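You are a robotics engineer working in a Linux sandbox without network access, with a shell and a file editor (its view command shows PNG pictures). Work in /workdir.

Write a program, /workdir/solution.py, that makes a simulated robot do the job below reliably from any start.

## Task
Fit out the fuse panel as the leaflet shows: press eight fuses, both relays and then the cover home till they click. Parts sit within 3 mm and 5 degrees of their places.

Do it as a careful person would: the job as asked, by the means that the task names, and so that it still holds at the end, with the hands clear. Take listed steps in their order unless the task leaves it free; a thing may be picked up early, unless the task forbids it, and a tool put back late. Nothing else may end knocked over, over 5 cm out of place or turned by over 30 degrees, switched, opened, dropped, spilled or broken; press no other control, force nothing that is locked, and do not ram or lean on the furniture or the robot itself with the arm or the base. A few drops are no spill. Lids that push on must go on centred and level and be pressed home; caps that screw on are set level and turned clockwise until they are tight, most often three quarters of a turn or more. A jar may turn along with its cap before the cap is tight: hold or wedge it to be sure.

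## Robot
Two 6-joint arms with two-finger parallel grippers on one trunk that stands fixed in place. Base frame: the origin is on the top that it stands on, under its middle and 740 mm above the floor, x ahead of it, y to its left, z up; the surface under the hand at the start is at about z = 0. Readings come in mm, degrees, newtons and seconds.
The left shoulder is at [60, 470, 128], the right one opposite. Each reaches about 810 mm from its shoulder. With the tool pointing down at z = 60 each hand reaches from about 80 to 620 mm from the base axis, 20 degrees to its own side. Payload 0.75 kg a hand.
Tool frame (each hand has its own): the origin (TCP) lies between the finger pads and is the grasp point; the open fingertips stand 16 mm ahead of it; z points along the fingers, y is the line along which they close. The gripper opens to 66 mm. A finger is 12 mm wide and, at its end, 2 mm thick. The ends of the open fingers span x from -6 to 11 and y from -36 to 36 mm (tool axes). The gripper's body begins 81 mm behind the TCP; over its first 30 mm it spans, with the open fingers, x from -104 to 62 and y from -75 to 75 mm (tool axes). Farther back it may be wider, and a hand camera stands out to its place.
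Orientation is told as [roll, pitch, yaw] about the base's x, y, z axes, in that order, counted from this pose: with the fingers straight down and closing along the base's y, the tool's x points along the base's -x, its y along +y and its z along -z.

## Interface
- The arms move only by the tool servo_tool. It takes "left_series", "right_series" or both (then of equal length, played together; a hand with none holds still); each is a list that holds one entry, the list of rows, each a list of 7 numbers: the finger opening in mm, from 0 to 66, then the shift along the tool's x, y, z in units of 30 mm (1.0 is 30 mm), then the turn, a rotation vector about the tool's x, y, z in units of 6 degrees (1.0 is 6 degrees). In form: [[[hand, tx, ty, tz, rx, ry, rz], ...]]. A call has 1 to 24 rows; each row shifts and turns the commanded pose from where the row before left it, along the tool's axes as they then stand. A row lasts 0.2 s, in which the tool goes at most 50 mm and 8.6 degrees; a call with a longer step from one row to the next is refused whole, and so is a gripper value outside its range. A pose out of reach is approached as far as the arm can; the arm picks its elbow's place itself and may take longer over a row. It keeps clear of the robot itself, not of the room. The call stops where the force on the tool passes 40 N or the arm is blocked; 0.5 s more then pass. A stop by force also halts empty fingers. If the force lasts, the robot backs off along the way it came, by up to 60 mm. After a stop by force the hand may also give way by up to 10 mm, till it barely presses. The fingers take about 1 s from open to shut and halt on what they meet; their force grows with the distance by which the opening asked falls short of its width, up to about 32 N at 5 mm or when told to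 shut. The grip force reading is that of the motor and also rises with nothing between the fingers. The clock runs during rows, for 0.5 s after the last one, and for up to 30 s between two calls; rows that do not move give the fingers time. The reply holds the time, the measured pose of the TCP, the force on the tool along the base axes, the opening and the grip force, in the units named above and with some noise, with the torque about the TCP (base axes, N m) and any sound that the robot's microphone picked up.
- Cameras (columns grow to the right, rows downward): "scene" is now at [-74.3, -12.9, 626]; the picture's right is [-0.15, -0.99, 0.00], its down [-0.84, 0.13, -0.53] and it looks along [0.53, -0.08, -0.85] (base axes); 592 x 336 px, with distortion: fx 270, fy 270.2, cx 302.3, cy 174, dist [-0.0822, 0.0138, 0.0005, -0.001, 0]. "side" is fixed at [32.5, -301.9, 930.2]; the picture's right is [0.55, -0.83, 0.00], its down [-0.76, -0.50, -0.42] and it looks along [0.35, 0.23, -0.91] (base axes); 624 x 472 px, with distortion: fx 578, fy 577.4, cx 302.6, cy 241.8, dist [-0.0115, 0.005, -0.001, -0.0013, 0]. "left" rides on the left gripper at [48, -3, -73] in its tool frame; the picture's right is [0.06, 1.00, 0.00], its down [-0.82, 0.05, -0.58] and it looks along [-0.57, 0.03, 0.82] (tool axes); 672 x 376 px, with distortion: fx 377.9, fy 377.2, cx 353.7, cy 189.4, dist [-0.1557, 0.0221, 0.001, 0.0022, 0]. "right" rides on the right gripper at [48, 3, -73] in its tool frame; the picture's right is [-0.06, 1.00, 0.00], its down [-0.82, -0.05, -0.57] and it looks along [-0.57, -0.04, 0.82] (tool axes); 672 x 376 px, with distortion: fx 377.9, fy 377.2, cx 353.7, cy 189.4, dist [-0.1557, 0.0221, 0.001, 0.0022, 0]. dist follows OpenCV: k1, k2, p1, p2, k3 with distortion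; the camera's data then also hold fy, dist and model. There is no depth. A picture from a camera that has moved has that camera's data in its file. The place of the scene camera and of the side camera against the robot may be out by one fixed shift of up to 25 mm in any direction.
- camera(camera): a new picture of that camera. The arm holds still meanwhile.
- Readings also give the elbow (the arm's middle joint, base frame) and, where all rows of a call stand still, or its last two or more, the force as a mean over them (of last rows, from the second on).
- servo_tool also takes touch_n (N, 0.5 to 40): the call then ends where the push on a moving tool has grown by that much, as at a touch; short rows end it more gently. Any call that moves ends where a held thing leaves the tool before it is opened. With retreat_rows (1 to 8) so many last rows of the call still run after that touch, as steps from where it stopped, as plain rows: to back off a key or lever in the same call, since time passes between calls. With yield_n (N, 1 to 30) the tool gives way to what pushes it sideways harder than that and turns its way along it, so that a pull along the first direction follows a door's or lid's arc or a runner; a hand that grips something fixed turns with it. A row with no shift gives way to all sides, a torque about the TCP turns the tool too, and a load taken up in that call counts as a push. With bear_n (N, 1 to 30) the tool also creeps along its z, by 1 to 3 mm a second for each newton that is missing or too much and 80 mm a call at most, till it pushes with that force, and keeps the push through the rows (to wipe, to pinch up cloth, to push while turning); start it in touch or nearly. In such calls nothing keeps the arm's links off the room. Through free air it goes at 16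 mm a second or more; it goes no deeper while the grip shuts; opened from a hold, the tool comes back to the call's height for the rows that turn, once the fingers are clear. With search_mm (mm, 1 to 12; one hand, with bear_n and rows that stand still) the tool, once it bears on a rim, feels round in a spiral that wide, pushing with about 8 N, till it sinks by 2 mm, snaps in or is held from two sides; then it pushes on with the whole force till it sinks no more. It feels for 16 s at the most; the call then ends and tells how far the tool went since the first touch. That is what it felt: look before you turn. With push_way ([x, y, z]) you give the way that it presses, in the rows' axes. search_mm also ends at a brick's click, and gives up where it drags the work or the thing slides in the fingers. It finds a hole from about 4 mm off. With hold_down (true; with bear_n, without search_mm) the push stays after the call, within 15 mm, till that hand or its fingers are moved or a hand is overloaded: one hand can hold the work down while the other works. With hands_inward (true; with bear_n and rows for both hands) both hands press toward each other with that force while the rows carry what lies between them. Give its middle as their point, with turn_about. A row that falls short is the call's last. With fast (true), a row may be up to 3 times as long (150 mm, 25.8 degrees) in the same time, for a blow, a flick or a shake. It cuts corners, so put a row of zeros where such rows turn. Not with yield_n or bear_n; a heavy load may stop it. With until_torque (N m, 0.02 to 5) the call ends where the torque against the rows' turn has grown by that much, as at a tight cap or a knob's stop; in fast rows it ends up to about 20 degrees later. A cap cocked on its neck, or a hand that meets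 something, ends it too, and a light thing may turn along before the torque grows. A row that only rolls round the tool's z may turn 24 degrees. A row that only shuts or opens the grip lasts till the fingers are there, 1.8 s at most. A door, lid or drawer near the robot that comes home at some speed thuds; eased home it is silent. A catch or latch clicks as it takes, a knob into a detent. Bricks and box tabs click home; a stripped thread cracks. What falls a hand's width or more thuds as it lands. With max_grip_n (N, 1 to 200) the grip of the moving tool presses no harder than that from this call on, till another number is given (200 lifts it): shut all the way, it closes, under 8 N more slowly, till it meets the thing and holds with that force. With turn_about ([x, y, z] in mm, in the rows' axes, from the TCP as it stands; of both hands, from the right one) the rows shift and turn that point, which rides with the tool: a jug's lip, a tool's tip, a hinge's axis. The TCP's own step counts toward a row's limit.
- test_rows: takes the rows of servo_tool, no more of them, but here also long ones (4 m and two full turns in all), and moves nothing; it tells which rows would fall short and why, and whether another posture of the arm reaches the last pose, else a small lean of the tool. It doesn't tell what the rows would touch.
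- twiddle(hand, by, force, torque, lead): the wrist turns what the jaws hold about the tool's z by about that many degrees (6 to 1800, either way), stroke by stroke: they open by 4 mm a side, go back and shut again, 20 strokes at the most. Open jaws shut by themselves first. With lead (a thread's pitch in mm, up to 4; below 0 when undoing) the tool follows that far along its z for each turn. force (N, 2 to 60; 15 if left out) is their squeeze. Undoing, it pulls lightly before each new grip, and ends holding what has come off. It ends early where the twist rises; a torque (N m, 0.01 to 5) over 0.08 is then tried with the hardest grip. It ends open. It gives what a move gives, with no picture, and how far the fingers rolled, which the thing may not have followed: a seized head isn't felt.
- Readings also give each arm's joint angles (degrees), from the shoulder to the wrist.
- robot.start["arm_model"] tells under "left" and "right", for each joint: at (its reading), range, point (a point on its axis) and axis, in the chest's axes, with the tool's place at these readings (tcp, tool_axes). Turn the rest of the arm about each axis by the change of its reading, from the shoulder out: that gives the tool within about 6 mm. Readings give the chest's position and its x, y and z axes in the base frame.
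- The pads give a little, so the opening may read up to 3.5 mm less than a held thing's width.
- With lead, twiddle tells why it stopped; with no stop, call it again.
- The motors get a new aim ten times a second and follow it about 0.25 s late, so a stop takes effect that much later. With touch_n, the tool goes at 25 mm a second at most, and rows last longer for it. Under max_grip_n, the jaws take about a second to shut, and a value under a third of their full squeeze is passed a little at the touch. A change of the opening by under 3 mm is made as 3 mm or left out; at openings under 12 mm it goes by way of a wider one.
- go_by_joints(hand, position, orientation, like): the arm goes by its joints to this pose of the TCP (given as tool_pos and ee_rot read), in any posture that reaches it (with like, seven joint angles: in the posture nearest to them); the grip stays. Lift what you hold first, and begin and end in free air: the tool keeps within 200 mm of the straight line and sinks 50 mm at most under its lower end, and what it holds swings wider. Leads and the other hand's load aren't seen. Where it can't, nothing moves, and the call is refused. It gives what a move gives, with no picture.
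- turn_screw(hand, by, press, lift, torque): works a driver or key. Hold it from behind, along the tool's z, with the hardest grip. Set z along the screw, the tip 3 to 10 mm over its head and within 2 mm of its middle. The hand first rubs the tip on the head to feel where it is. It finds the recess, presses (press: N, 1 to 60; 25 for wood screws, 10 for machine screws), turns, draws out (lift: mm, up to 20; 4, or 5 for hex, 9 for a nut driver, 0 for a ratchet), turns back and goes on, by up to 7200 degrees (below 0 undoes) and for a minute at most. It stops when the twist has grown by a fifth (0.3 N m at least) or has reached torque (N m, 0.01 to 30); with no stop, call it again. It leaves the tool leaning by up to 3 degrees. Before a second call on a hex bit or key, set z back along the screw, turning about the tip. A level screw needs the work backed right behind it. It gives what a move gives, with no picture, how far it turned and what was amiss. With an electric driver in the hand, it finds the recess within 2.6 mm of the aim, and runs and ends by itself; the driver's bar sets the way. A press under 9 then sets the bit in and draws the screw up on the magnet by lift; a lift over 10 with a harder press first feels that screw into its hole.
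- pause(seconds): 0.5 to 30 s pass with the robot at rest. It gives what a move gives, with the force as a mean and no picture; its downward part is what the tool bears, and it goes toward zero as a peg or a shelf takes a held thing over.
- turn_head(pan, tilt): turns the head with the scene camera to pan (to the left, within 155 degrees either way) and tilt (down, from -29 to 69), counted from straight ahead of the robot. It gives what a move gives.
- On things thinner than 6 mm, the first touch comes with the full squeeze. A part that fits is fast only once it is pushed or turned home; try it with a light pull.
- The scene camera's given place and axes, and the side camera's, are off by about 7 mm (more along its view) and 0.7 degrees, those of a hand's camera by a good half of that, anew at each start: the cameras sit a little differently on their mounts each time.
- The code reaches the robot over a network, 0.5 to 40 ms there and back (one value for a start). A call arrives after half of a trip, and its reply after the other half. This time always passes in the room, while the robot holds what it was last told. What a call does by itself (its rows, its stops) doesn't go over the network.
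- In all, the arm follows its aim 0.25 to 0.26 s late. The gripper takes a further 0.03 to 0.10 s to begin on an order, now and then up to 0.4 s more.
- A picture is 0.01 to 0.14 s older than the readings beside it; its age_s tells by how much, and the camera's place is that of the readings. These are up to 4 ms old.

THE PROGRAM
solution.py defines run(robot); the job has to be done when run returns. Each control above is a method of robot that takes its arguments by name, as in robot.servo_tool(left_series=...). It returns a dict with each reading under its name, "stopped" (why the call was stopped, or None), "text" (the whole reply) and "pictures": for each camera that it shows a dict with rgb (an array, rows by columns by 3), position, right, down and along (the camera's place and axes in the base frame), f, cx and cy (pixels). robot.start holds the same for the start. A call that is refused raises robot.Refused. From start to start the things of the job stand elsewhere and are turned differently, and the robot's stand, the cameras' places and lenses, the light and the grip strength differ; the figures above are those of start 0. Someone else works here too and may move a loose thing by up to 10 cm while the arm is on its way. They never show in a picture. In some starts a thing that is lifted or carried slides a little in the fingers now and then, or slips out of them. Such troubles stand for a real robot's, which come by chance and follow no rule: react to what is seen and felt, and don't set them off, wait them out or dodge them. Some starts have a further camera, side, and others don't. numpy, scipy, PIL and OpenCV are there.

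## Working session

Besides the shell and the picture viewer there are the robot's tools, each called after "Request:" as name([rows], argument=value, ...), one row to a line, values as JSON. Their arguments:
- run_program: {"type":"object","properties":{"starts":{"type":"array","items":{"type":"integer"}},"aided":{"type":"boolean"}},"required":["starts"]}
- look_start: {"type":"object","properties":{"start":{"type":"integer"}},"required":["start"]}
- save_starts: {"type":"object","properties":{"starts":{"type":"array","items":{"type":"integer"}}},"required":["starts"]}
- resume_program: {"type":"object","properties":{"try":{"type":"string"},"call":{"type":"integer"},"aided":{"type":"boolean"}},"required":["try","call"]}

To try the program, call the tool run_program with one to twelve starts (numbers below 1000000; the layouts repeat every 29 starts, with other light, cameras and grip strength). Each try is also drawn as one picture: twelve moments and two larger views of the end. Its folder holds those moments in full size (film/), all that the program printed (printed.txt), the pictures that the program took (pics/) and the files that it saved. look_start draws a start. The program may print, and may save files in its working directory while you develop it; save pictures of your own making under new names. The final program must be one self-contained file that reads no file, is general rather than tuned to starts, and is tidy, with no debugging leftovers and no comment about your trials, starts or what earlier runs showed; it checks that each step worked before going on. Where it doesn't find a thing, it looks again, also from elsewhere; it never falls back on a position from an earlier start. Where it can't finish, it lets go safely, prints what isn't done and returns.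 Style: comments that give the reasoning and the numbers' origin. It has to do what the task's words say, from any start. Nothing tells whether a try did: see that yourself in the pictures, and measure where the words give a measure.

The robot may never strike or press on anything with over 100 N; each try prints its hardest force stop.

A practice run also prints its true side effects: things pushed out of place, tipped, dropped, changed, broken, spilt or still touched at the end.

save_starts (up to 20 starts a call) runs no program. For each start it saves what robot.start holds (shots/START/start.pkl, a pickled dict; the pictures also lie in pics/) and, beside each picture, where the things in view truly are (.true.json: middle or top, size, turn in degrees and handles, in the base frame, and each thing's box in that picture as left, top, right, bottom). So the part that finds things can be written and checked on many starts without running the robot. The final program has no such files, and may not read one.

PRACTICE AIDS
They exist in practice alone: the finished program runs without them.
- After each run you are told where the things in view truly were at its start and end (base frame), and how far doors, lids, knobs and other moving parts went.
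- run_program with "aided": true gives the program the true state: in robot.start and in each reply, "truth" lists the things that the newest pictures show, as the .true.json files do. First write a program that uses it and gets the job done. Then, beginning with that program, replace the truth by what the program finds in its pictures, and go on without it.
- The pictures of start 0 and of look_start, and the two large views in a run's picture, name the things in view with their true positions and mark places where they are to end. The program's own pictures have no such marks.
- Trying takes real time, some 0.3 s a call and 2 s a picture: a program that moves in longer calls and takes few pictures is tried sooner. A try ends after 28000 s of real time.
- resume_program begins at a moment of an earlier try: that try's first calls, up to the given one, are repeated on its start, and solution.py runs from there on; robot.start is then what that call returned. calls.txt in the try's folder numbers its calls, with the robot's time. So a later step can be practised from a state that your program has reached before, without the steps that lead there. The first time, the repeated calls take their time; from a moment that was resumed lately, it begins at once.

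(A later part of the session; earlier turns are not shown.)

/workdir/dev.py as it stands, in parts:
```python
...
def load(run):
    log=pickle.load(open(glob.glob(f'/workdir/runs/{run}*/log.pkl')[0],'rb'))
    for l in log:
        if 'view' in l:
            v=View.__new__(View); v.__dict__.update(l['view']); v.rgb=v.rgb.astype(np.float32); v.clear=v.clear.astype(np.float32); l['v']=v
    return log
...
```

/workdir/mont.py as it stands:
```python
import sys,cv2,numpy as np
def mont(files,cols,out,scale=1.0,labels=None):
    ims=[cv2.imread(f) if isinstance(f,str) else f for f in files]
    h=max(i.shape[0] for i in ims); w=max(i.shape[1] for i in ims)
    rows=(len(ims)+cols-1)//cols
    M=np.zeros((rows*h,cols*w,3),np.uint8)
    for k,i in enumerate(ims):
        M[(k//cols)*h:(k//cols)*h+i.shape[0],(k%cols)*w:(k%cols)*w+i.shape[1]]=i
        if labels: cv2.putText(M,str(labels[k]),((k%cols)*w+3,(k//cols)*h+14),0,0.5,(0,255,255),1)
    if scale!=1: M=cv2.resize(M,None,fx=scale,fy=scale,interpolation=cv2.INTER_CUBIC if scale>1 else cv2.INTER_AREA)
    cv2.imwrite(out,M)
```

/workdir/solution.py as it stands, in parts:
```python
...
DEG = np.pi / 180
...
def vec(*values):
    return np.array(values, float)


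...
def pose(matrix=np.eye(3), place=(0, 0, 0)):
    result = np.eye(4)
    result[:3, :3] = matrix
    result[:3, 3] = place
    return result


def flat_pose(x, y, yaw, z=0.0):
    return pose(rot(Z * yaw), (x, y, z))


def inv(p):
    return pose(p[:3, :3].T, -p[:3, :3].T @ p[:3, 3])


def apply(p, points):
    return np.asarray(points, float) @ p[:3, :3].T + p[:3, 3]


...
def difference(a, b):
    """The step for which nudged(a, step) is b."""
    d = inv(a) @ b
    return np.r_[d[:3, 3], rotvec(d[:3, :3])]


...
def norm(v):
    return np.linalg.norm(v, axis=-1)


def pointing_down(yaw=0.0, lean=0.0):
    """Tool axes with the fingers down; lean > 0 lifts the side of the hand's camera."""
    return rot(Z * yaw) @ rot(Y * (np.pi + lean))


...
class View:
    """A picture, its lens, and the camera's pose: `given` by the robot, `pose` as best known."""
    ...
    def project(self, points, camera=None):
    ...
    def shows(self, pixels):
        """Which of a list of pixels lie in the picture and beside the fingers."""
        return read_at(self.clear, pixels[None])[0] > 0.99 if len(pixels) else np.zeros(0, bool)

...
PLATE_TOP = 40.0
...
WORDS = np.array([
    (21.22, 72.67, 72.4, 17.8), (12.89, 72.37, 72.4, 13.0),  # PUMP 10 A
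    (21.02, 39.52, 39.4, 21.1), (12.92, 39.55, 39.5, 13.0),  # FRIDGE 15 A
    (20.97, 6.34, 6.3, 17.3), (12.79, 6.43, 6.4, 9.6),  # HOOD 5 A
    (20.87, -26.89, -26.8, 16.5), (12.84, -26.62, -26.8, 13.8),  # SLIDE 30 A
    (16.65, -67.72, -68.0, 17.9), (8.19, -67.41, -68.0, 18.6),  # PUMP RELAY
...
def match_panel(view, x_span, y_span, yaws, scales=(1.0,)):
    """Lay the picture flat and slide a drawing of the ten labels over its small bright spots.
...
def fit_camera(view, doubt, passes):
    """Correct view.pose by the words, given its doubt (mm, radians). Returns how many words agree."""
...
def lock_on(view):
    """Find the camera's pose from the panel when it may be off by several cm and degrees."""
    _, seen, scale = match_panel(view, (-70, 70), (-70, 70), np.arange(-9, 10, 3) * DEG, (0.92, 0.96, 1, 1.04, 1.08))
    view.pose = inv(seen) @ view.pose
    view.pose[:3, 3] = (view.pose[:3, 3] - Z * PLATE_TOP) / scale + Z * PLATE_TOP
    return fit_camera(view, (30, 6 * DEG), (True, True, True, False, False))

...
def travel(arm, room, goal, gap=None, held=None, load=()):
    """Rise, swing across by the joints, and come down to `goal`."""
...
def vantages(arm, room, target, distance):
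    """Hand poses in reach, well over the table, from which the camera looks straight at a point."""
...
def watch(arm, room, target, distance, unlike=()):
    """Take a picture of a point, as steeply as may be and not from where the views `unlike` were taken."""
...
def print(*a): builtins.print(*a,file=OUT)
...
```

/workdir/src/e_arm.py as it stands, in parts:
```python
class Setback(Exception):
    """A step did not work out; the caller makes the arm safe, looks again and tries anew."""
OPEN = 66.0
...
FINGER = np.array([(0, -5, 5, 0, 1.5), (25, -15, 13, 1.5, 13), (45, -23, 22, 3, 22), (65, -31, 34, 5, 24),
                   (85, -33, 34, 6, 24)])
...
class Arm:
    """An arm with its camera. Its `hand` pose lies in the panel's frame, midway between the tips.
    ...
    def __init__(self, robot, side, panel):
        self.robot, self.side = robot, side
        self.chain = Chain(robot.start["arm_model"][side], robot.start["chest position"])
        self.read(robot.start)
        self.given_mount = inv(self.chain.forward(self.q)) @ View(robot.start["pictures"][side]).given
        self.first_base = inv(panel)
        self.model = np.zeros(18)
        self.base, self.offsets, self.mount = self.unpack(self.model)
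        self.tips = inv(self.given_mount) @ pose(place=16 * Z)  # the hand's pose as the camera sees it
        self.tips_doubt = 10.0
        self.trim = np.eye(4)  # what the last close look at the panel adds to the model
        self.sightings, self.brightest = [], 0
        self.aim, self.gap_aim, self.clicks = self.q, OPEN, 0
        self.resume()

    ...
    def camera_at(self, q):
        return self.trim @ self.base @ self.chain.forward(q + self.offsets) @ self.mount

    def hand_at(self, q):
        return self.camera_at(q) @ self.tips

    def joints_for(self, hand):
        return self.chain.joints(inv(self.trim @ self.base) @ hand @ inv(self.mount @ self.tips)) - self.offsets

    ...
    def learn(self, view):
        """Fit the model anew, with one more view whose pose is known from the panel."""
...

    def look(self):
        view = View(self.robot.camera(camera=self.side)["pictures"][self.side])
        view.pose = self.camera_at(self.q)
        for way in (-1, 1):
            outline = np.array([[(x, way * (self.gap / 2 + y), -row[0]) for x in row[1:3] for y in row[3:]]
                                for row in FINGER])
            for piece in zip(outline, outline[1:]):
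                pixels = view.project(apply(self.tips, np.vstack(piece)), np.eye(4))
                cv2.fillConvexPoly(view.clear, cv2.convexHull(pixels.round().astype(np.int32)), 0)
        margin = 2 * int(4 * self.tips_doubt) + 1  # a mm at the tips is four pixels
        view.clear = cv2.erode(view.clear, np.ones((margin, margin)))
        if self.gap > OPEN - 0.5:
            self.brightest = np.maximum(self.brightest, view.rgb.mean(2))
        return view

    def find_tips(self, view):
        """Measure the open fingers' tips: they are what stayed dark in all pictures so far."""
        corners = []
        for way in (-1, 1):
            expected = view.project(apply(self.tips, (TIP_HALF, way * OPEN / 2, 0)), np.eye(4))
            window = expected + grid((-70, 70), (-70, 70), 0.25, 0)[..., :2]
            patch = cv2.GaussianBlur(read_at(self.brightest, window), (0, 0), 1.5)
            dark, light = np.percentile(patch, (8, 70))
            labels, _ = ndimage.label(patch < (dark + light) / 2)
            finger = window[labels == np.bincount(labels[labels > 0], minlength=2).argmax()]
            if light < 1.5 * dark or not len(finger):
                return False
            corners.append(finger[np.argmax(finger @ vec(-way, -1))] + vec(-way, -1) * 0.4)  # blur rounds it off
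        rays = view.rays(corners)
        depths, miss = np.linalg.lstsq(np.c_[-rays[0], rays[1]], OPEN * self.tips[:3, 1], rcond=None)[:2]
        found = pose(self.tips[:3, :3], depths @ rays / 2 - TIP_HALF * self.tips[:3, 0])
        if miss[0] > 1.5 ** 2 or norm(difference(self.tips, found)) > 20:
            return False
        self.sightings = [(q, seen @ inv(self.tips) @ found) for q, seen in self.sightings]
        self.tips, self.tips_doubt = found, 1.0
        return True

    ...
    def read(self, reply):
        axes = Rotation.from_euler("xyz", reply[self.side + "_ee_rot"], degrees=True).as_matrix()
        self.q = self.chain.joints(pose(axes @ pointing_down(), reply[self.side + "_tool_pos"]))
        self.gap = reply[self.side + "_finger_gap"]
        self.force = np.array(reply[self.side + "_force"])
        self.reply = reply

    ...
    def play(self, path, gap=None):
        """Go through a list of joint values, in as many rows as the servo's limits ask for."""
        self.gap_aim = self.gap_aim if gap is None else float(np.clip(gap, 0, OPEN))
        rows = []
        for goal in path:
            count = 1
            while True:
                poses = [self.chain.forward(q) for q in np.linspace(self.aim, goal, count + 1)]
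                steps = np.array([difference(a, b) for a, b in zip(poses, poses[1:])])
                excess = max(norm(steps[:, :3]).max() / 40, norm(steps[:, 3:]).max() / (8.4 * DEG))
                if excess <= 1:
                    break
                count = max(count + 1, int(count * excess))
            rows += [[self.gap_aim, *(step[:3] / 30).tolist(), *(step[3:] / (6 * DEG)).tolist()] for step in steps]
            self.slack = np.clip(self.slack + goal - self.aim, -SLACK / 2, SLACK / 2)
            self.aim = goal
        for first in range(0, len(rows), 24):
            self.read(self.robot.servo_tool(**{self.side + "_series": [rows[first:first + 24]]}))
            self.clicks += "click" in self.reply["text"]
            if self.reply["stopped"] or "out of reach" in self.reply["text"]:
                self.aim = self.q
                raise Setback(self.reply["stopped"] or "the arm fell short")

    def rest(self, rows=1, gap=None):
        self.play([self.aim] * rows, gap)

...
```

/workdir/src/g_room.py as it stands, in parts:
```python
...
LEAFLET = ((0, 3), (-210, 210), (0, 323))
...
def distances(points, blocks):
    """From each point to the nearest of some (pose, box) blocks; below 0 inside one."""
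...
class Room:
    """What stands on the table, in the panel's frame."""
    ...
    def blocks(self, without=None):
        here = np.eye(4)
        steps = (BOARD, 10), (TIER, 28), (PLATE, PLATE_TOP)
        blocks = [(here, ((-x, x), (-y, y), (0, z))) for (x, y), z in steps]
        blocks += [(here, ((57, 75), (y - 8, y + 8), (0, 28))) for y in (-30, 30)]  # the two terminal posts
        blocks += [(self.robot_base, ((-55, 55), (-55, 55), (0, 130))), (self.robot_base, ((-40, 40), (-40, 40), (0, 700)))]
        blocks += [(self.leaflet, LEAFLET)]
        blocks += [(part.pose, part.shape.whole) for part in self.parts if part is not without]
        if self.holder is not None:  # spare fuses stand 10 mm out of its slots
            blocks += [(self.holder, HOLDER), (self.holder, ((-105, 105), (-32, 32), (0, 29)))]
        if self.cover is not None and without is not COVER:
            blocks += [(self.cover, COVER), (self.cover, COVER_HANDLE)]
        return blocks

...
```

View /workdir/v/a.png

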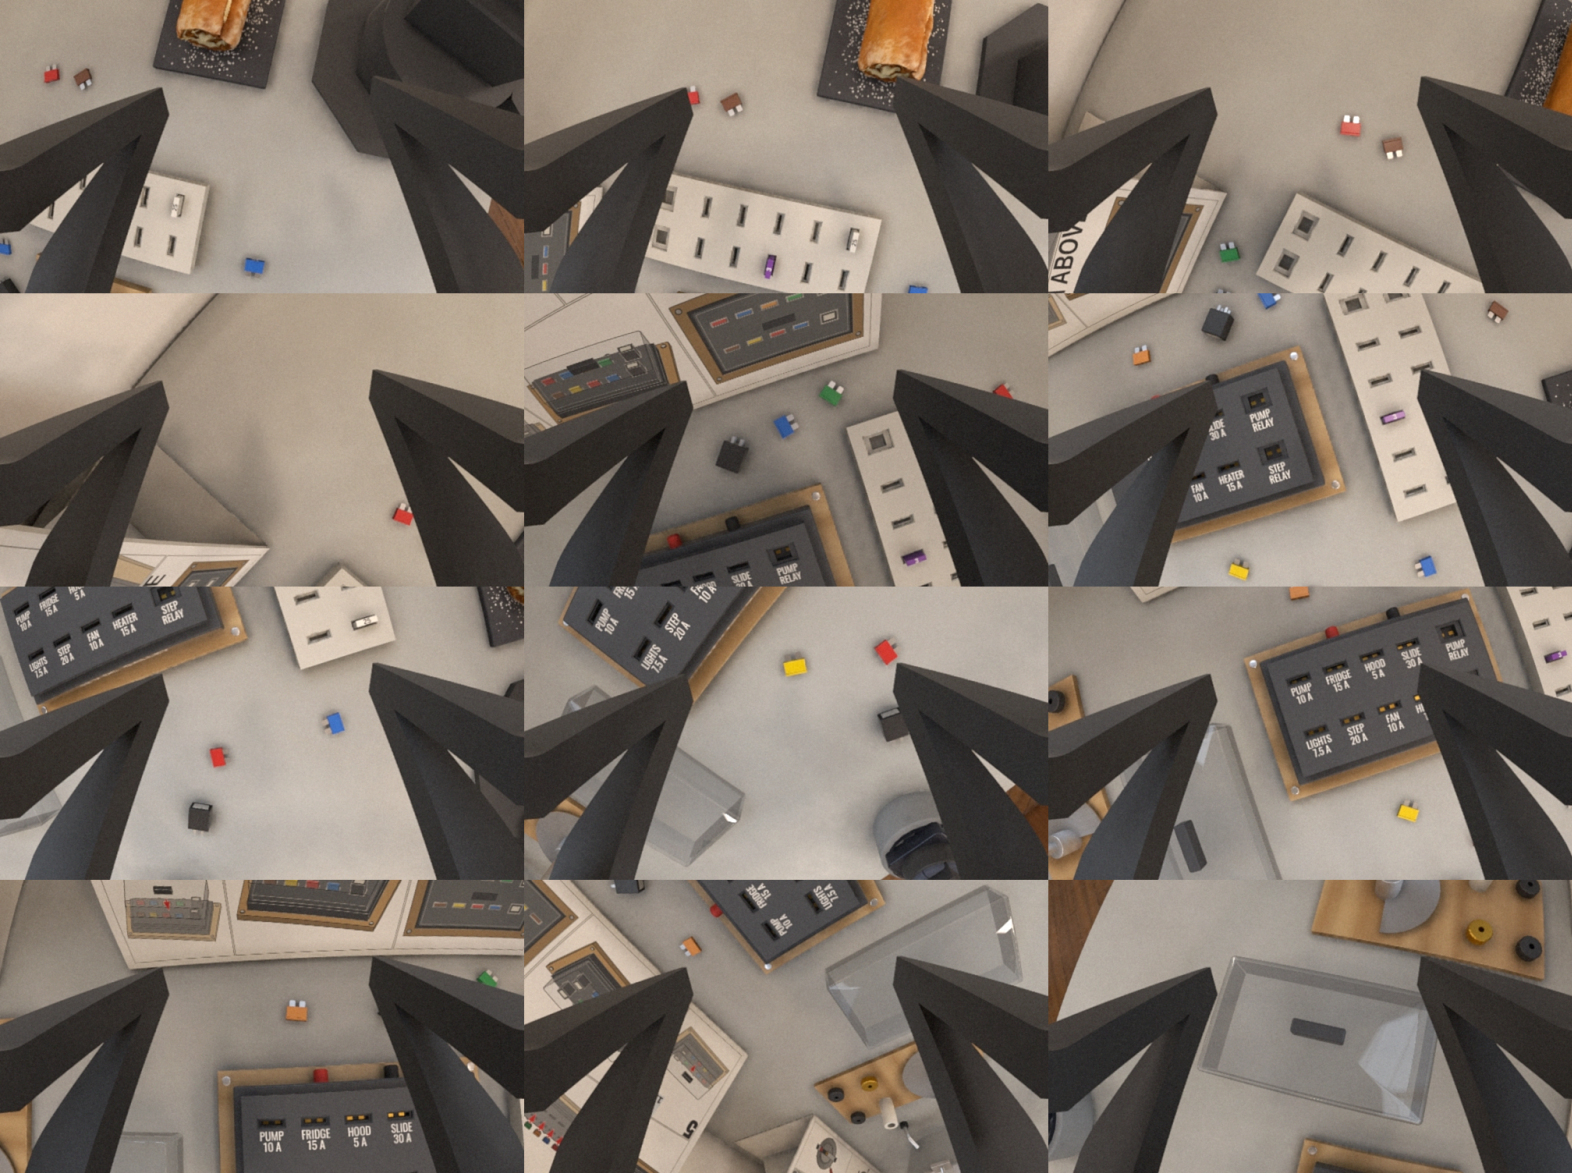

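```bash
cd /workdir && python3 - <<'E'
s=open('src/e_arm.py').read()
s=s.replace('''            self.clicks += "click" in self.reply["text"]
''','''            self.clicks += any(sound in str(self.reply.get("heard")) for sound in ("snap", "click"))
''')
a=s.index("    def look(self):"); b=s.index("    def find_tips(")
s=s[:a]+'''    def framed(self, picture, gap):
        """A view of this hand's camera, with the fingers at that opening masked out."""
        view = View(picture)
        view.pose = self.camera_at(self.q)
        for way in (-1, 1):
            outline = np.array([[(x, way * (gap / 2 + y), -row[0]) for x in row[1:3] for y in row[3:]] for row in FINGER])
            for piece in zip(outline, outline[1:]):
                pixels = view.project(apply(self.tips, np.vstack(piece)), np.eye(4))
                cv2.fillConvexPoly(view.clear, cv2.convexHull(pixels.round().astype(np.int32)), 0)
        margin = 2 * int(4 * self.tips_doubt) + 1  # a mm at the tips is four pixels
        view.clear = cv2.erode(view.clear, np.ones((margin, margin)))
        return view

    def look(self):
        view = self.framed(self.robot.camera(camera=self.side)["pictures"][self.side], self.gap)
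        if self.gap > OPEN - 1:
            self.brightest = np.maximum(self.brightest, view.rgb.mean(2))
        return view

'''+s[b:]
s=s.replace("self.tips_doubt = 10.0","self.tips_doubt = 8.0")
s=s.replace("        self.sightings, self.brightest = [], 0\n","        self.sightings, self.brightest, self.ready = [], 0, False\n")
open('src/e_arm.py','w').write(s)
s=open('src/g_room.py').read()
s=s.replace("blocks += [(self.leaflet, LEAFLET)]","blocks += [(self.leaflet, LEAFLET), (here, ((365, 400), (-900, 900), (0, 900)))]  # the wall is right behind it")
s=s.replace("        blocks += [(part.pose,","        blocks += [(self.robot_base, ((-60, 165), (y - 110, y + 110), (0, 70))) for y in (-470, 470)]  # the arms' feet\n        blocks += [(part.pose,")
open('src/g_room.py','w').write(s)
E
cat > src/i_ready.py <<'E'

# ---------------------------------------------------------------- getting an arm ready

def park(arm, room):
    """Take the hand up and out to its own side, ahead of its shoulder."""
    place = arm.chain.shoulder * vec(0, 1, 0) + vec(290, 0, 270)
    hand = arm.hand_at(arm.chain.joints(pose(pointing_down(), place)))
    if norm(hand[:3, 3] - arm.hand[:3, 3]) > 50:
        travel(arm, room, hand, OPEN)


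def calibrate(arm, room):
    """Fit the arm's model to views of the panel from postures as unlike as possible; measure the tips."""
    hands = [hand for distance in (220, 280) for hand in vantages(arm, room, Z * PLATE_TOP, distance)]
    blank = arm.framed(arm.robot.start["pictures"][arm.side], OPEN)
    words = np.c_[WORDS[:, :2], np.full(len(WORDS), PLATE_TOP)]
    # The first view is aimed with the roughest model, so it should show the labels with room round them.
    shown = np.array([[np.min([blank.shows(blank.project(words + off, hand @ inv(arm.tips)))
                               for off in reach * np.array([X, -X, Y, -Y])], axis=0).sum() for reach in (11, 25)]
                      for hand in hands])
    joints = np.array([arm.joints_for(hand) for hand in hands]) * vec(3, 3, 3, 1, 1, 0.5)
    novelty = np.full(len(hands), 9.0)
    for _ in range(14):
        if len(arm.sightings) >= 6:
            break
        merit = novelty * (shown[:, 0] >= min(10, shown[:, 0].max() - 2)) if arm.sightings else shown.sum(1) * np.minimum(novelty, 1)
        choice = merit.argmax()
        novelty = np.minimum(novelty, norm(joints - joints[choice]))
        travel(arm, room, hands[choice], OPEN)
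        arm.rest()
        view = arm.look()
        agree = fit_camera(view, (10, 3 * DEG), (True, True, False, False)) if arm.sightings else 0
        if agree < 8:
            view.pose = arm.camera_at(arm.q)
            agree = lock_on(view) - 4
        if agree >= 8:
            arm.learn(view)
    if len(arm.sightings) < 4:
        raise Setback("the panel's labels were not seen clearly")
    # The tips show against bare table, which is all round the panel; a few views make sure of it.
    side = np.sign(arm.chain.shoulder[1])
    for count, (x, y) in enumerate([(-170, 120), (-190, 20), (-140, 210), (120, 160), (-170, -80), (120, 60)]):
        view = watch(arm, room, vec(x, side * y, 0), 260)
        if count >= 1 and view and arm.find_tips(view):
            arm.ready = True
            return
    raise Setback("the fingertips were not seen clearly")
E
cat > src/x_log.py <<'E'

import pickle,time,builtins
LOG=[]; TAG=['']; OUT=open('out.txt','w',buffering=1); NOW=[0]
np.set_printoptions(precision=2,suppress=True,linewidth=200)
def dbg(*a): builtins.print('%.0f'%NOW[0],*a,file=OUT)
_read,_look,_learn,_tips=Arm.read,Arm.look,Arm.learn,Arm.find_tips
def rd(R,r):
    _read(R,r); NOW[0]=r['time_s']
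    if r.get('heard'): dbg('heard',r['heard'])
    if r.get('stopped'): dbg('STOPPED',r['stopped'][:80])
    if hasattr(R,'trim'): LOG.append(dict(kind='mv',side=R.side,tag=TAG[0],q=R.q,aim=R.aim,hand=R.hand,aimed=R.hand_at(R.aim),F=R.force,gap=R.gap,t=r['time_s']))
def lk(R):
    v=_look(R); d={k:x for k,x in v.__dict__.items() if k in('focal','middle','dist','given','pose')}
    d['rgb']=cv2.imencode('.png',v.rgb.astype(np.uint8))[1]; d['clear']=cv2.imencode('.png',v.clear.astype(np.uint8))[1]
    LOG.append(dict(kind='pic',side=R.side,tag=TAG[0],view=d,q=R.q,hand=R.hand,tips=R.tips,gap=R.gap,t=NOW[0])); return v
def ln(R,v):
    d=difference(R.hand,v.pose@R.tips); _learn(R,v); dbg('learn',R.side,R.q/DEG,d[:3],d[3:]/DEG)
    [l for l in LOG if l['kind']=='pic'][-1]['fitted']=v.pose
def tp(R,v):
    ok=_tips(R,v); dbg('tips',ok,(R.mount@R.tips)[:3,3],'res',np.abs([difference(R.hand_at(q),s)/np.repeat((1,DEG),3) for q,s in R.sightings]).max(0),R.model[6:12]/DEG); return ok
Arm.read,Arm.look,Arm.learn,Arm.find_tips=rd,lk,ln,tp
E
cat > src/x_exp.py <<'E'

def run(robot):
    try: run_(robot)
    finally: pickle.dump(LOG,open('log.pkl','wb'))
def run_(robot):
    s,panel,_=match_panel(View(robot.start['pictures']['scene']),(150,550),(-350,350),np.arange(-30,31,3)*DEG)
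    L,R=Arm(robot,'left',panel),Arm(robot,'right',panel); room=Room(panel)
    park(L,room); TAG[0]='cal'; calibrate(R,room); TAG[0]='survey'
    for x,y in [(-170,-290),(-20,-290),(120,-290),(250,-290),(120,-110),(-20,-110),(-170,-110),(-170,70),(-20,70),(120,70),(100,230),(-80,230)]:
        v=watch(R,room,vec(x,y,0),300)
    truth={}
    for t in robot.start['truth']+[t for x in TR for t in x]: truth[t['name'],round(t['centre'][0]/6),round(t['centre'][1]/6)]=t
    py=min((-10,-60,-110,-160),key=lambda c:abs(c-inv(R.base)[1,3]-3)); toW=inv(flat_pose(355,py-3.3,0)); dbg('panel',inv(R.base)[:3,3],py)
    LOG.append(dict(kind='truth',things=list(truth.values()),py=py))
    parts=[(t,apply(toW,t['centre'])) for t in truth.values() if t['name'].split()[0] in('green','orange','blue','red','yellow','brown','relay')]
    room.holder=flat_pose(0,-197,0)
    parts.sort(key=lambda p:(p[0]['tilt']==90 and p[1][0]<185,distances(p[1][None],room.blocks())[0]))
    for k,(t,c) in enumerate(parts[:4]):
        TAG[0]='close%d'%k; views=[]; LOG.append(dict(kind='target',tag=TAG[0],thing=t,c=c))
        for j in range(3):
            v=watch(R,room,c,160,views)
            if v: views.append(v)
        dbg(t['name'],c,[v.pose[:3,2] for v in views])
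    TAG[0]='park'; park(R,room); TAG[0]='cal'; calibrate(L,room); TAG[0]='surveyL'
    for x,y in [(-170,70),(120,70),(100,230),(-80,230)]: v=watch(L,room,vec(x,y,0),300)
    c=[apply(toW,t['centre']) for t in truth.values() if 'cover' in t['name']][0]; TAG[0]='cover'; views=[]
    for d in (260,260,160): views.append(watch(L,room,c+Z*25,d,[v for v in views if v]))
TR=[]
def lk2(R):
    cam=R.robot.camera
    class P:
        start=R.robot.start
        def camera(s,**k): r=cam(**k); TR.append(r.get('truth',[])); return r
    rb=R.robot; R.robot=P()
    try: return lk(R)
    finally: R.robot=rb
Arm.look=lk2
E
cat build.sh; cat > build.sh <<'E'
#!/bin/bash
cd /workdir; cat src/[a-v]_*.py $(for f in "$@"; do echo src/$f; done) > solution.py; python3 -m py_compile solution.py
E
./build.sh x_log.py x_exp.py
python3 - <<'E'
s=open('/workdir/dev.py').read()
s=s.replace("v.rgb=v.rgb.astype(np.float32); v.clear=v.clear.astype(np.float32);","v.rgb,v.clear=[(cv2.imdecode(a,-1) if a.ndim==1 or a.shape[1]==1 else a).astype(np.float32) for a in (v.rgb,v.clear)];")
open('/workdir/dev.py','w').write(s)
E
df -h /workdir | tail -1
```

```text
#!/bin/bash
cd /workdir; cat src/[a-v]_*.py ${1:+src/$1} > solution.py; python -m py_compile solution.py
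/dev/vda        252G  2.4G   79G   3% /
```

Request:
run_program(starts=[0,12], aided=true)

```text
start 0: the program ran to its end; ended at 268 s after 199 calls; force stops 0; side effects: none; picture: runs/012_start0/film.png
truly, at the start (base frame, mm): red blade fuse middle [502.0, -231.0, 3.0], turned 7.0 degrees; blue blade fuse middle [508.0, -133.0, 3.0], turned -170.0 degrees; orange blade fuse middle [227.0, -77.0, 3.0], turned -130.0 degrees; green blade fuse middle [230.0, -282.0, 3.0], turned -165.0 degrees; brown blade fuse middle [500.0, -178.0, 3.0], turned 31.0 degrees; yellow blade fuse middle [459.0, -3.0, 3.0], turned 70.0 degrees; red blade fuse middle [422.0, -291.0, 3.0], turned -20.0 degrees; blue blade fuse middle [167.0, -112.0, 3.0], turned 20.0 degrees; relay middle [383.0, -322.0, 8.0], turned -3.0 degrees; relay middle [283.0, -143.0, 12.0], turned -1.0 degrees; clear panel cover middle [281.0, 196.0, 28.0], turned -156.0 degrees; small pumpkin roll middle [265.0, -470.0, 37.0], turned -90.0 degrees; sugared slate board middle [265.0, -470.0, 4.0], turned -90.0 degrees; purple blade fuse middle [335.0, -189.0, 18.0], turned -90.0 degrees; leaflet middle [629.0, -10.0, 133.0], turned -90.0 degrees; fuse holder middle [355.0, -210.0, 9.0], turned -90.0 degrees
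truly, at the end (base frame, mm): red blade fuse middle [502.0, -231.0, 3.0], turned 7.0 degrees; blue blade fuse middle [508.0, -133.0, 3.0], turned -170.0 degrees; orange blade fuse middle [227.0, -77.0, 3.0], turned -130.0 degrees; green blade fuse middle [230.0, -282.0, 3.0], turned -165.0 degrees; brown blade fuse middle [500.0, -178.0, 3.0], turned 31.0 degrees; yellow blade fuse middle [459.0, -3.0, 3.0], turned 70.0 degrees; red blade fuse middle [422.0, -291.0, 3.0], turned -20.0 degrees; blue blade fuse middle [167.0, -112.0, 3.0], turned 20.0 degrees; relay middle [383.0, -322.0, 8.0], turned -3.0 degrees; relay middle [283.0, -143.0, 12.0], turned -1.0 degrees; clear panel cover middle [281.0, 196.0, 28.0], turned -156.0 degrees; small pumpkin roll middle [265.0, -470.0, 37.0], turned -90.0 degrees; mill paddle middle [325.0, 375.0, 62.0], turned -90.0 degrees; brass crank nut middle [410.0, 340.0, 16.0], turned -90.0 degrees; mill parts board middle [365.0, 375.0, 10.0], turned -90.0 degrees; sugared slate board middle [265.0, -470.0, 4.0], turned -90.0 degrees

start 12: the program crashed; ended at 124 s after 108 calls; force stops 1, the hardest at 40 N; side effects: mill leaflet was pushed out of place; panel leaflet is still touched; picture: runs/012_start12/film.png
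truly, at the start (base frame, mm): red blade fuse middle [478.0, -106.0, 3.0], turned -23.0 degrees; blue blade fuse middle [604.0, -289.0, 3.0], turned 135.0 degrees; orange blade fuse middle [294.0, 68.0, 3.0], turned 178.0 degrees; green blade fuse middle [492.0, -234.0, 3.0], turned -47.0 degrees; brown blade fuse middle [184.0, -297.0, 3.0], turned 16.0 degrees; yellow blade fuse middle [393.0, 70.0, 9.0], turned 133.0 degrees; red blade fuse middle [218.0, -172.0, 3.0], turned 153.0 degrees; blue blade fuse middle [306.0, -202.0, 3.0], turned -179.0 degrees; relay middle [447.0, -172.0, 8.0], turned 33.0 degrees; relay middle [258.0, -101.0, 8.0], turned 121.0 degrees; clear panel cover middle [310.0, 177.0, 28.0], turned 177.0 degrees; purple blade fuse middle [335.0, -239.0, 18.0], turned -90.0 degrees; white blade fuse middle [263.0, -281.0, 18.0], turned -90.0 degrees; fuse holder middle [355.0, -260.0, 9.0], turned -90.0 degrees; leaflet middle [627.0, -33.0, 133.0], turned -92.0 degrees; brass crank nut middle [410.0, 290.0, 16.0], turned -90.0 degrees
truly, at the end (base frame, mm): red blade fuse middle [451.0, 96.0, 3.0], turned -7.0 degrees; blue blade fuse middle [604.0, -289.0, 3.0], turned 135.0 degrees; orange blade fuse middle [294.0, 68.0, 3.0], turned 178.0 degrees; green blade fuse middle [492.0, -234.0, 3.0], turned -47.0 degrees; brown blade fuse middle [184.0, -297.0, 3.0], turned 16.0 degrees; yellow blade fuse middle [393.0, 70.0, 9.0], turned 133.0 degrees; red blade fuse middle [218.0, -172.0, 3.0], turned 153.0 degrees; blue blade fuse middle [306.0, -202.0, 3.0], turned -179.0 degrees; relay middle [447.0, -172.0, 8.0], turned 33.0 degrees; relay middle [258.0, -101.0, 8.0], turned 121.0 degrees; clear panel cover middle [310.0, 177.0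, 28.0], turned 177.0 degrees; leaflet middle [385.0, 252.0, 124.0], turned -81.0 degrees; food mill bowl middle [360.0, 574.0, 66.0], turned -106.0 degrees; brass crank nut middle [379.0, 303.0, 16.0], turned -87.0 degrees; mill paddle middle [292.0, 334.0, 62.0], turned -87.0 degrees; bearing sleeve middle [376.0, 373.0, 32.0], turned -87.0 degrees
Traceback (most recent call last):
  File "solution.py", line 913, in run
    try: run_(robot)
         ~~~~^^^^^^^
  File "solution.py", line 931, in run_
    v=watch(R,room,c,160,views)
  File "solution.py", line 839, in watch
    travel(arm, room, hand, OPEN)
    ~~~~~~^^^^^^^^^^^^^^^^^^^^^^^
  File "solution.py", line 726, in travel
    arm.play([*best[1], *down], gap)
    ~~~~~~~~^^^^^^^^^^^^^^^^^^^^^^^^
  File "solution.py", line 458, in play
    raise Setback(self.reply["stopped"] or "the arm fell short")
<run_path>.Setback: stopped in row 21 (right hand): the force on the tool passed its limit at 40 N (the readings are from after the stop); the commanded pose is now the measured one
```

```bash
cd /workdir && cat runs/012*/out.txt | cut -c1-200; tail -n 12 runs/013*/out.txt | cut -c1-200
```

```text
12 learn right [ 40.56  13.36  86.59  43.41  54.82 112.94] [-5.35 16.64  7.82] [ 0.83 -0.7   3.2 ]
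23 learn right [ 69.3   41.21  44.41 -35.07  97.32 -86.61] [ 1.74 -1.05  0.82] [0.42 0.84 1.37]
27 learn right [  72.78   16.85   92.54  -50.26   52.87 -100.31] [-2.12  2.76  1.69] [-0.56  0.9   0.11]
38 learn right [39.13 40.94 51.46 46.81 92.58 81.79] [-0.55  1.16  0.01] [ 0.63 -0.47  0.37]
42 learn right [69.   29.83 65.82 -5.38 82.08 66.34] [-4.47 -1.91 -1.77] [-0.81 -0.26  0.07]
49 learn right [ 41.3   26.53  63.9    6.15  88.73 -81.4 ] [0.61 0.78 0.3 ] [ 0.33 -0.66  0.02]
57 tips True [ 4.38 -0.3  13.26] res [1.08 0.81 0.44 0.52 0.82 0.25] [-0.56  0.3   0.26  0.32  1.14  2.56]
109 panel [352.93 -13.03  -0.8 ] -10
125 relay [ -72.  -129.7   12. ] [array([-0.03, -0.02, -1.  ]), array([ 0.45,  0.07, -0.89]), array([ 0.2 ,  0.62, -0.76])]
143 blue blade fuse [ 153.  -119.7    3. ] [array([ 0.01,  0.02, -1.  ]), array([ 0.2 ,  0.62, -0.76]), array([ 0.63,  0.14, -0.76])]
159 green blade fuse [-125.  -268.7    3. ] [array([ 0.03, -0.03, -1.  ]), array([ 0.58,  0.3 , -0.76]), array([ 0.55, -0.36, -0.75])]
176 brown blade fuse [ 145.  -164.7    3. ] [array([-0.04,  0.01, -1.  ]), array([ 0.28, -0.35, -0.89]), array([ 0.64,  0.13, -0.76])]
186 learn left [ -46.6    33.23   48.76  -29.33   80.6  -121.5 ] [ -4.36 -11.53  -7.74] [-0.28  0.51 -3.3 ]
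200 learn left [-62.97  12.82 100.41  30.64  24.3  142.93] [0.72 3.99 1.92] [-0.95  0.65  0.41]
211 learn left [ -56.23    6.2    97.65   -6.13   30.45 -168.11] [ 2.11 -0.93 -0.08] [-0.1  -0.34 -0.19]
223 learn left [-58.9   35.29  53.83   6.36  70.2  167.56] [ 0.82 -1.57  0.98] [-0.37 -0.05 -0.44]
229 learn left [-49.98  18.27  76.96  -3.01  82.38  44.08] [-0.27  3.02 -0.54] [ 0.49 -0.39  0.  ]
237 learn left [-42.69  25.54  79.18 -48.52  61.19 -94.24] [ 0.62 -1.24  0.63] [-0.5  -0.32 -0.11]
243 tips True [ 3.15  0.91 15.25] res [0.84 0.84 0.38 0.26 0.51 0.29] [ 0.78 -0.19  0.71 -1.19 -0.23 -1.7 ]
11 learn right [ 41.82  11.71  81.67  27.95  65.   124.32] [-24.37   6.66  -1.02] [-1.68 -2.55 -0.42]
16 learn right [ 68.76  53.41  12.5   -3.38 116.69 110.85] [-8.77 -6.91  1.36] [-0.75 -0.12  0.39]
27 learn right [  56.39   -6.54  110.97  -12.93   30.16 -159.44] [-4.04  2.54 -1.8 ] [0.54 0.26 0.29]
30 learn right [  53.95   25.08   57.61   -6.39   77.74 -156.89] [ 4.26 -1.57 -0.03] [-0.45  0.28 -0.06]
40 learn right [ 35.05  48.11  38.94  48.77 110.94  74.61] [-0.16  3.67 -0.21] [ 0.75 -0.06  0.56]
45 learn right [ 49.04   0.47 114.18  26.22  20.74 149.25] [-0.84 -0.99  0.18] [-0.29  0.16 -0.21]
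51 tips True [ 3.88  0.09 16.57] res [0.78 1.41 1.22 0.39 0.18 0.17] [-0.19 -0.37  0.82 -2.49 -0.03  1.73]
92 panel [358.27 -66.03   0.44] -60
103 yellow blade fuse [ 38.  133.3   9. ] [array([-0.04, -0.  , -1.  ]), array([-0.15,  0.16, -0.98]), array([-0.06, -0.04, -1.  ])]
118 blue blade fuse [ 249.  -225.7    3. ] [array([-0.05,  0.22, -0.97]), array([-0.05,  0.22, -0.97]), array([-0.05,  0.22, -0.97])]
124 STOPPED stopped in row 21 (right hand): the force on the tool passed its limit at 40 N (tail: cannot open 'runs/013*/out.txt' for reading: No such file or directory
```

```bash
cd /workdir; ls; wc -l src/*; cat build.sh; cat dev.py; ls runs/012_start12
```

```text
__pycache__
ba2.py
ba7.py
bak
build.sh
dev.py
fitdims.py
kin.py
mont.py
old
pics
runs
shots
solution.py
src
start0
t.py
t2.py
truth.py
v
vis0.py
words.py
   89 src/a_geom.py
   60 src/b_view.py
  101 src/c_panel.py
   48 src/d_chain.py
  207 src/e_arm.py
   78 src/f_outline.py
  106 src/g_room.py
  153 src/h_plan.py
   47 src/i_ready.py
   28 src/x_a.py
   37 src/x_exp.py
   21 src/x_log.py
  975 total
#!/bin/bash
cd /workdir; cat src/[a-v]_*.py $(for f in "$@"; do echo src/$f; done) > solution.py; python3 -m py_compile solution.py
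import glob,pickle,time,json,sys
for _f in sorted(glob.glob('/workdir/src/[a-v]_*.py')): exec(compile(open(_f).read(),_f,'exec'))
from mont import mont
np.set_printoptions(precision=2,suppress=True,linewidth=200)
def start(i): return pickle.load(open(f'/workdir/shots/{i}/start.pkl','rb'))
def bgr(v,g=1.0): return (255*(np.clip(v.rgb[...,::-1],0,255)/255)**g).astype(np.uint8).copy()
def load(run):
    log=pickle.load(open(glob.glob(f'/workdir/runs/{run}*/log.pkl')[0],'rb'))
    for l in log:
        if 'view' in l:
            v=View.__new__(View); v.__dict__.update(l['view']); v.rgb,v.clear=[(cv2.imdecode(a,-1) if a.ndim==1 or a.shape[1]==1 else a).astype(np.float32) for a in (v.rgb,v.clear)]; l['v']=v
    return log
def crop(v,x,y,w,h,s,g=0.7):
    return cv2.resize(bgr(v,g)[y:y+h,x:x+w],None,fx=s,fy=s,interpolation=cv2.INTER_CUBIC)
import itertools
def draw_box(im,v,P,lo,hi,col,x,y,s,cam=None):
    C=np.array(list(itertools.product(*zip(lo,hi))),float)
    for a,b in itertools.combinations(range(8),2):
        if bin(a^b).count('1')==1:
            uv=(v.project(apply(P,np.linspace(C[a],C[b],8)),cam)-(x,y)+0.5)*s-0.5
            cv2.polylines(im,[(uv*16).astype(np.int32)],False,col,1,cv2.LINE_AA,4)
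def draw_pts(im,uv,col,x,y,s,r=2):
    for p in np.reshape(uv,(-1,2)): cv2.circle(im,tuple((((p-(x,y)+0.5)*s-0.5)*16).astype(int).tolist()),int(r*16),col,-1,cv2.LINE_AA,4)
def draw_mask(im,v,x,y,s):
    for c in cv2.findContours((v.clear<0.5).astype(np.uint8),cv2.RETR_LIST,cv2.CHAIN_APPROX_NONE)[0]:
        cv2.polylines(im,[((c[:,0]-(x,y)+0.5)*s).astype(np.int32)],True,(255,0,255),1)
calls.txt
film
film.png
log.pkl
out.txt
pics
printed.txt
solution.py
```

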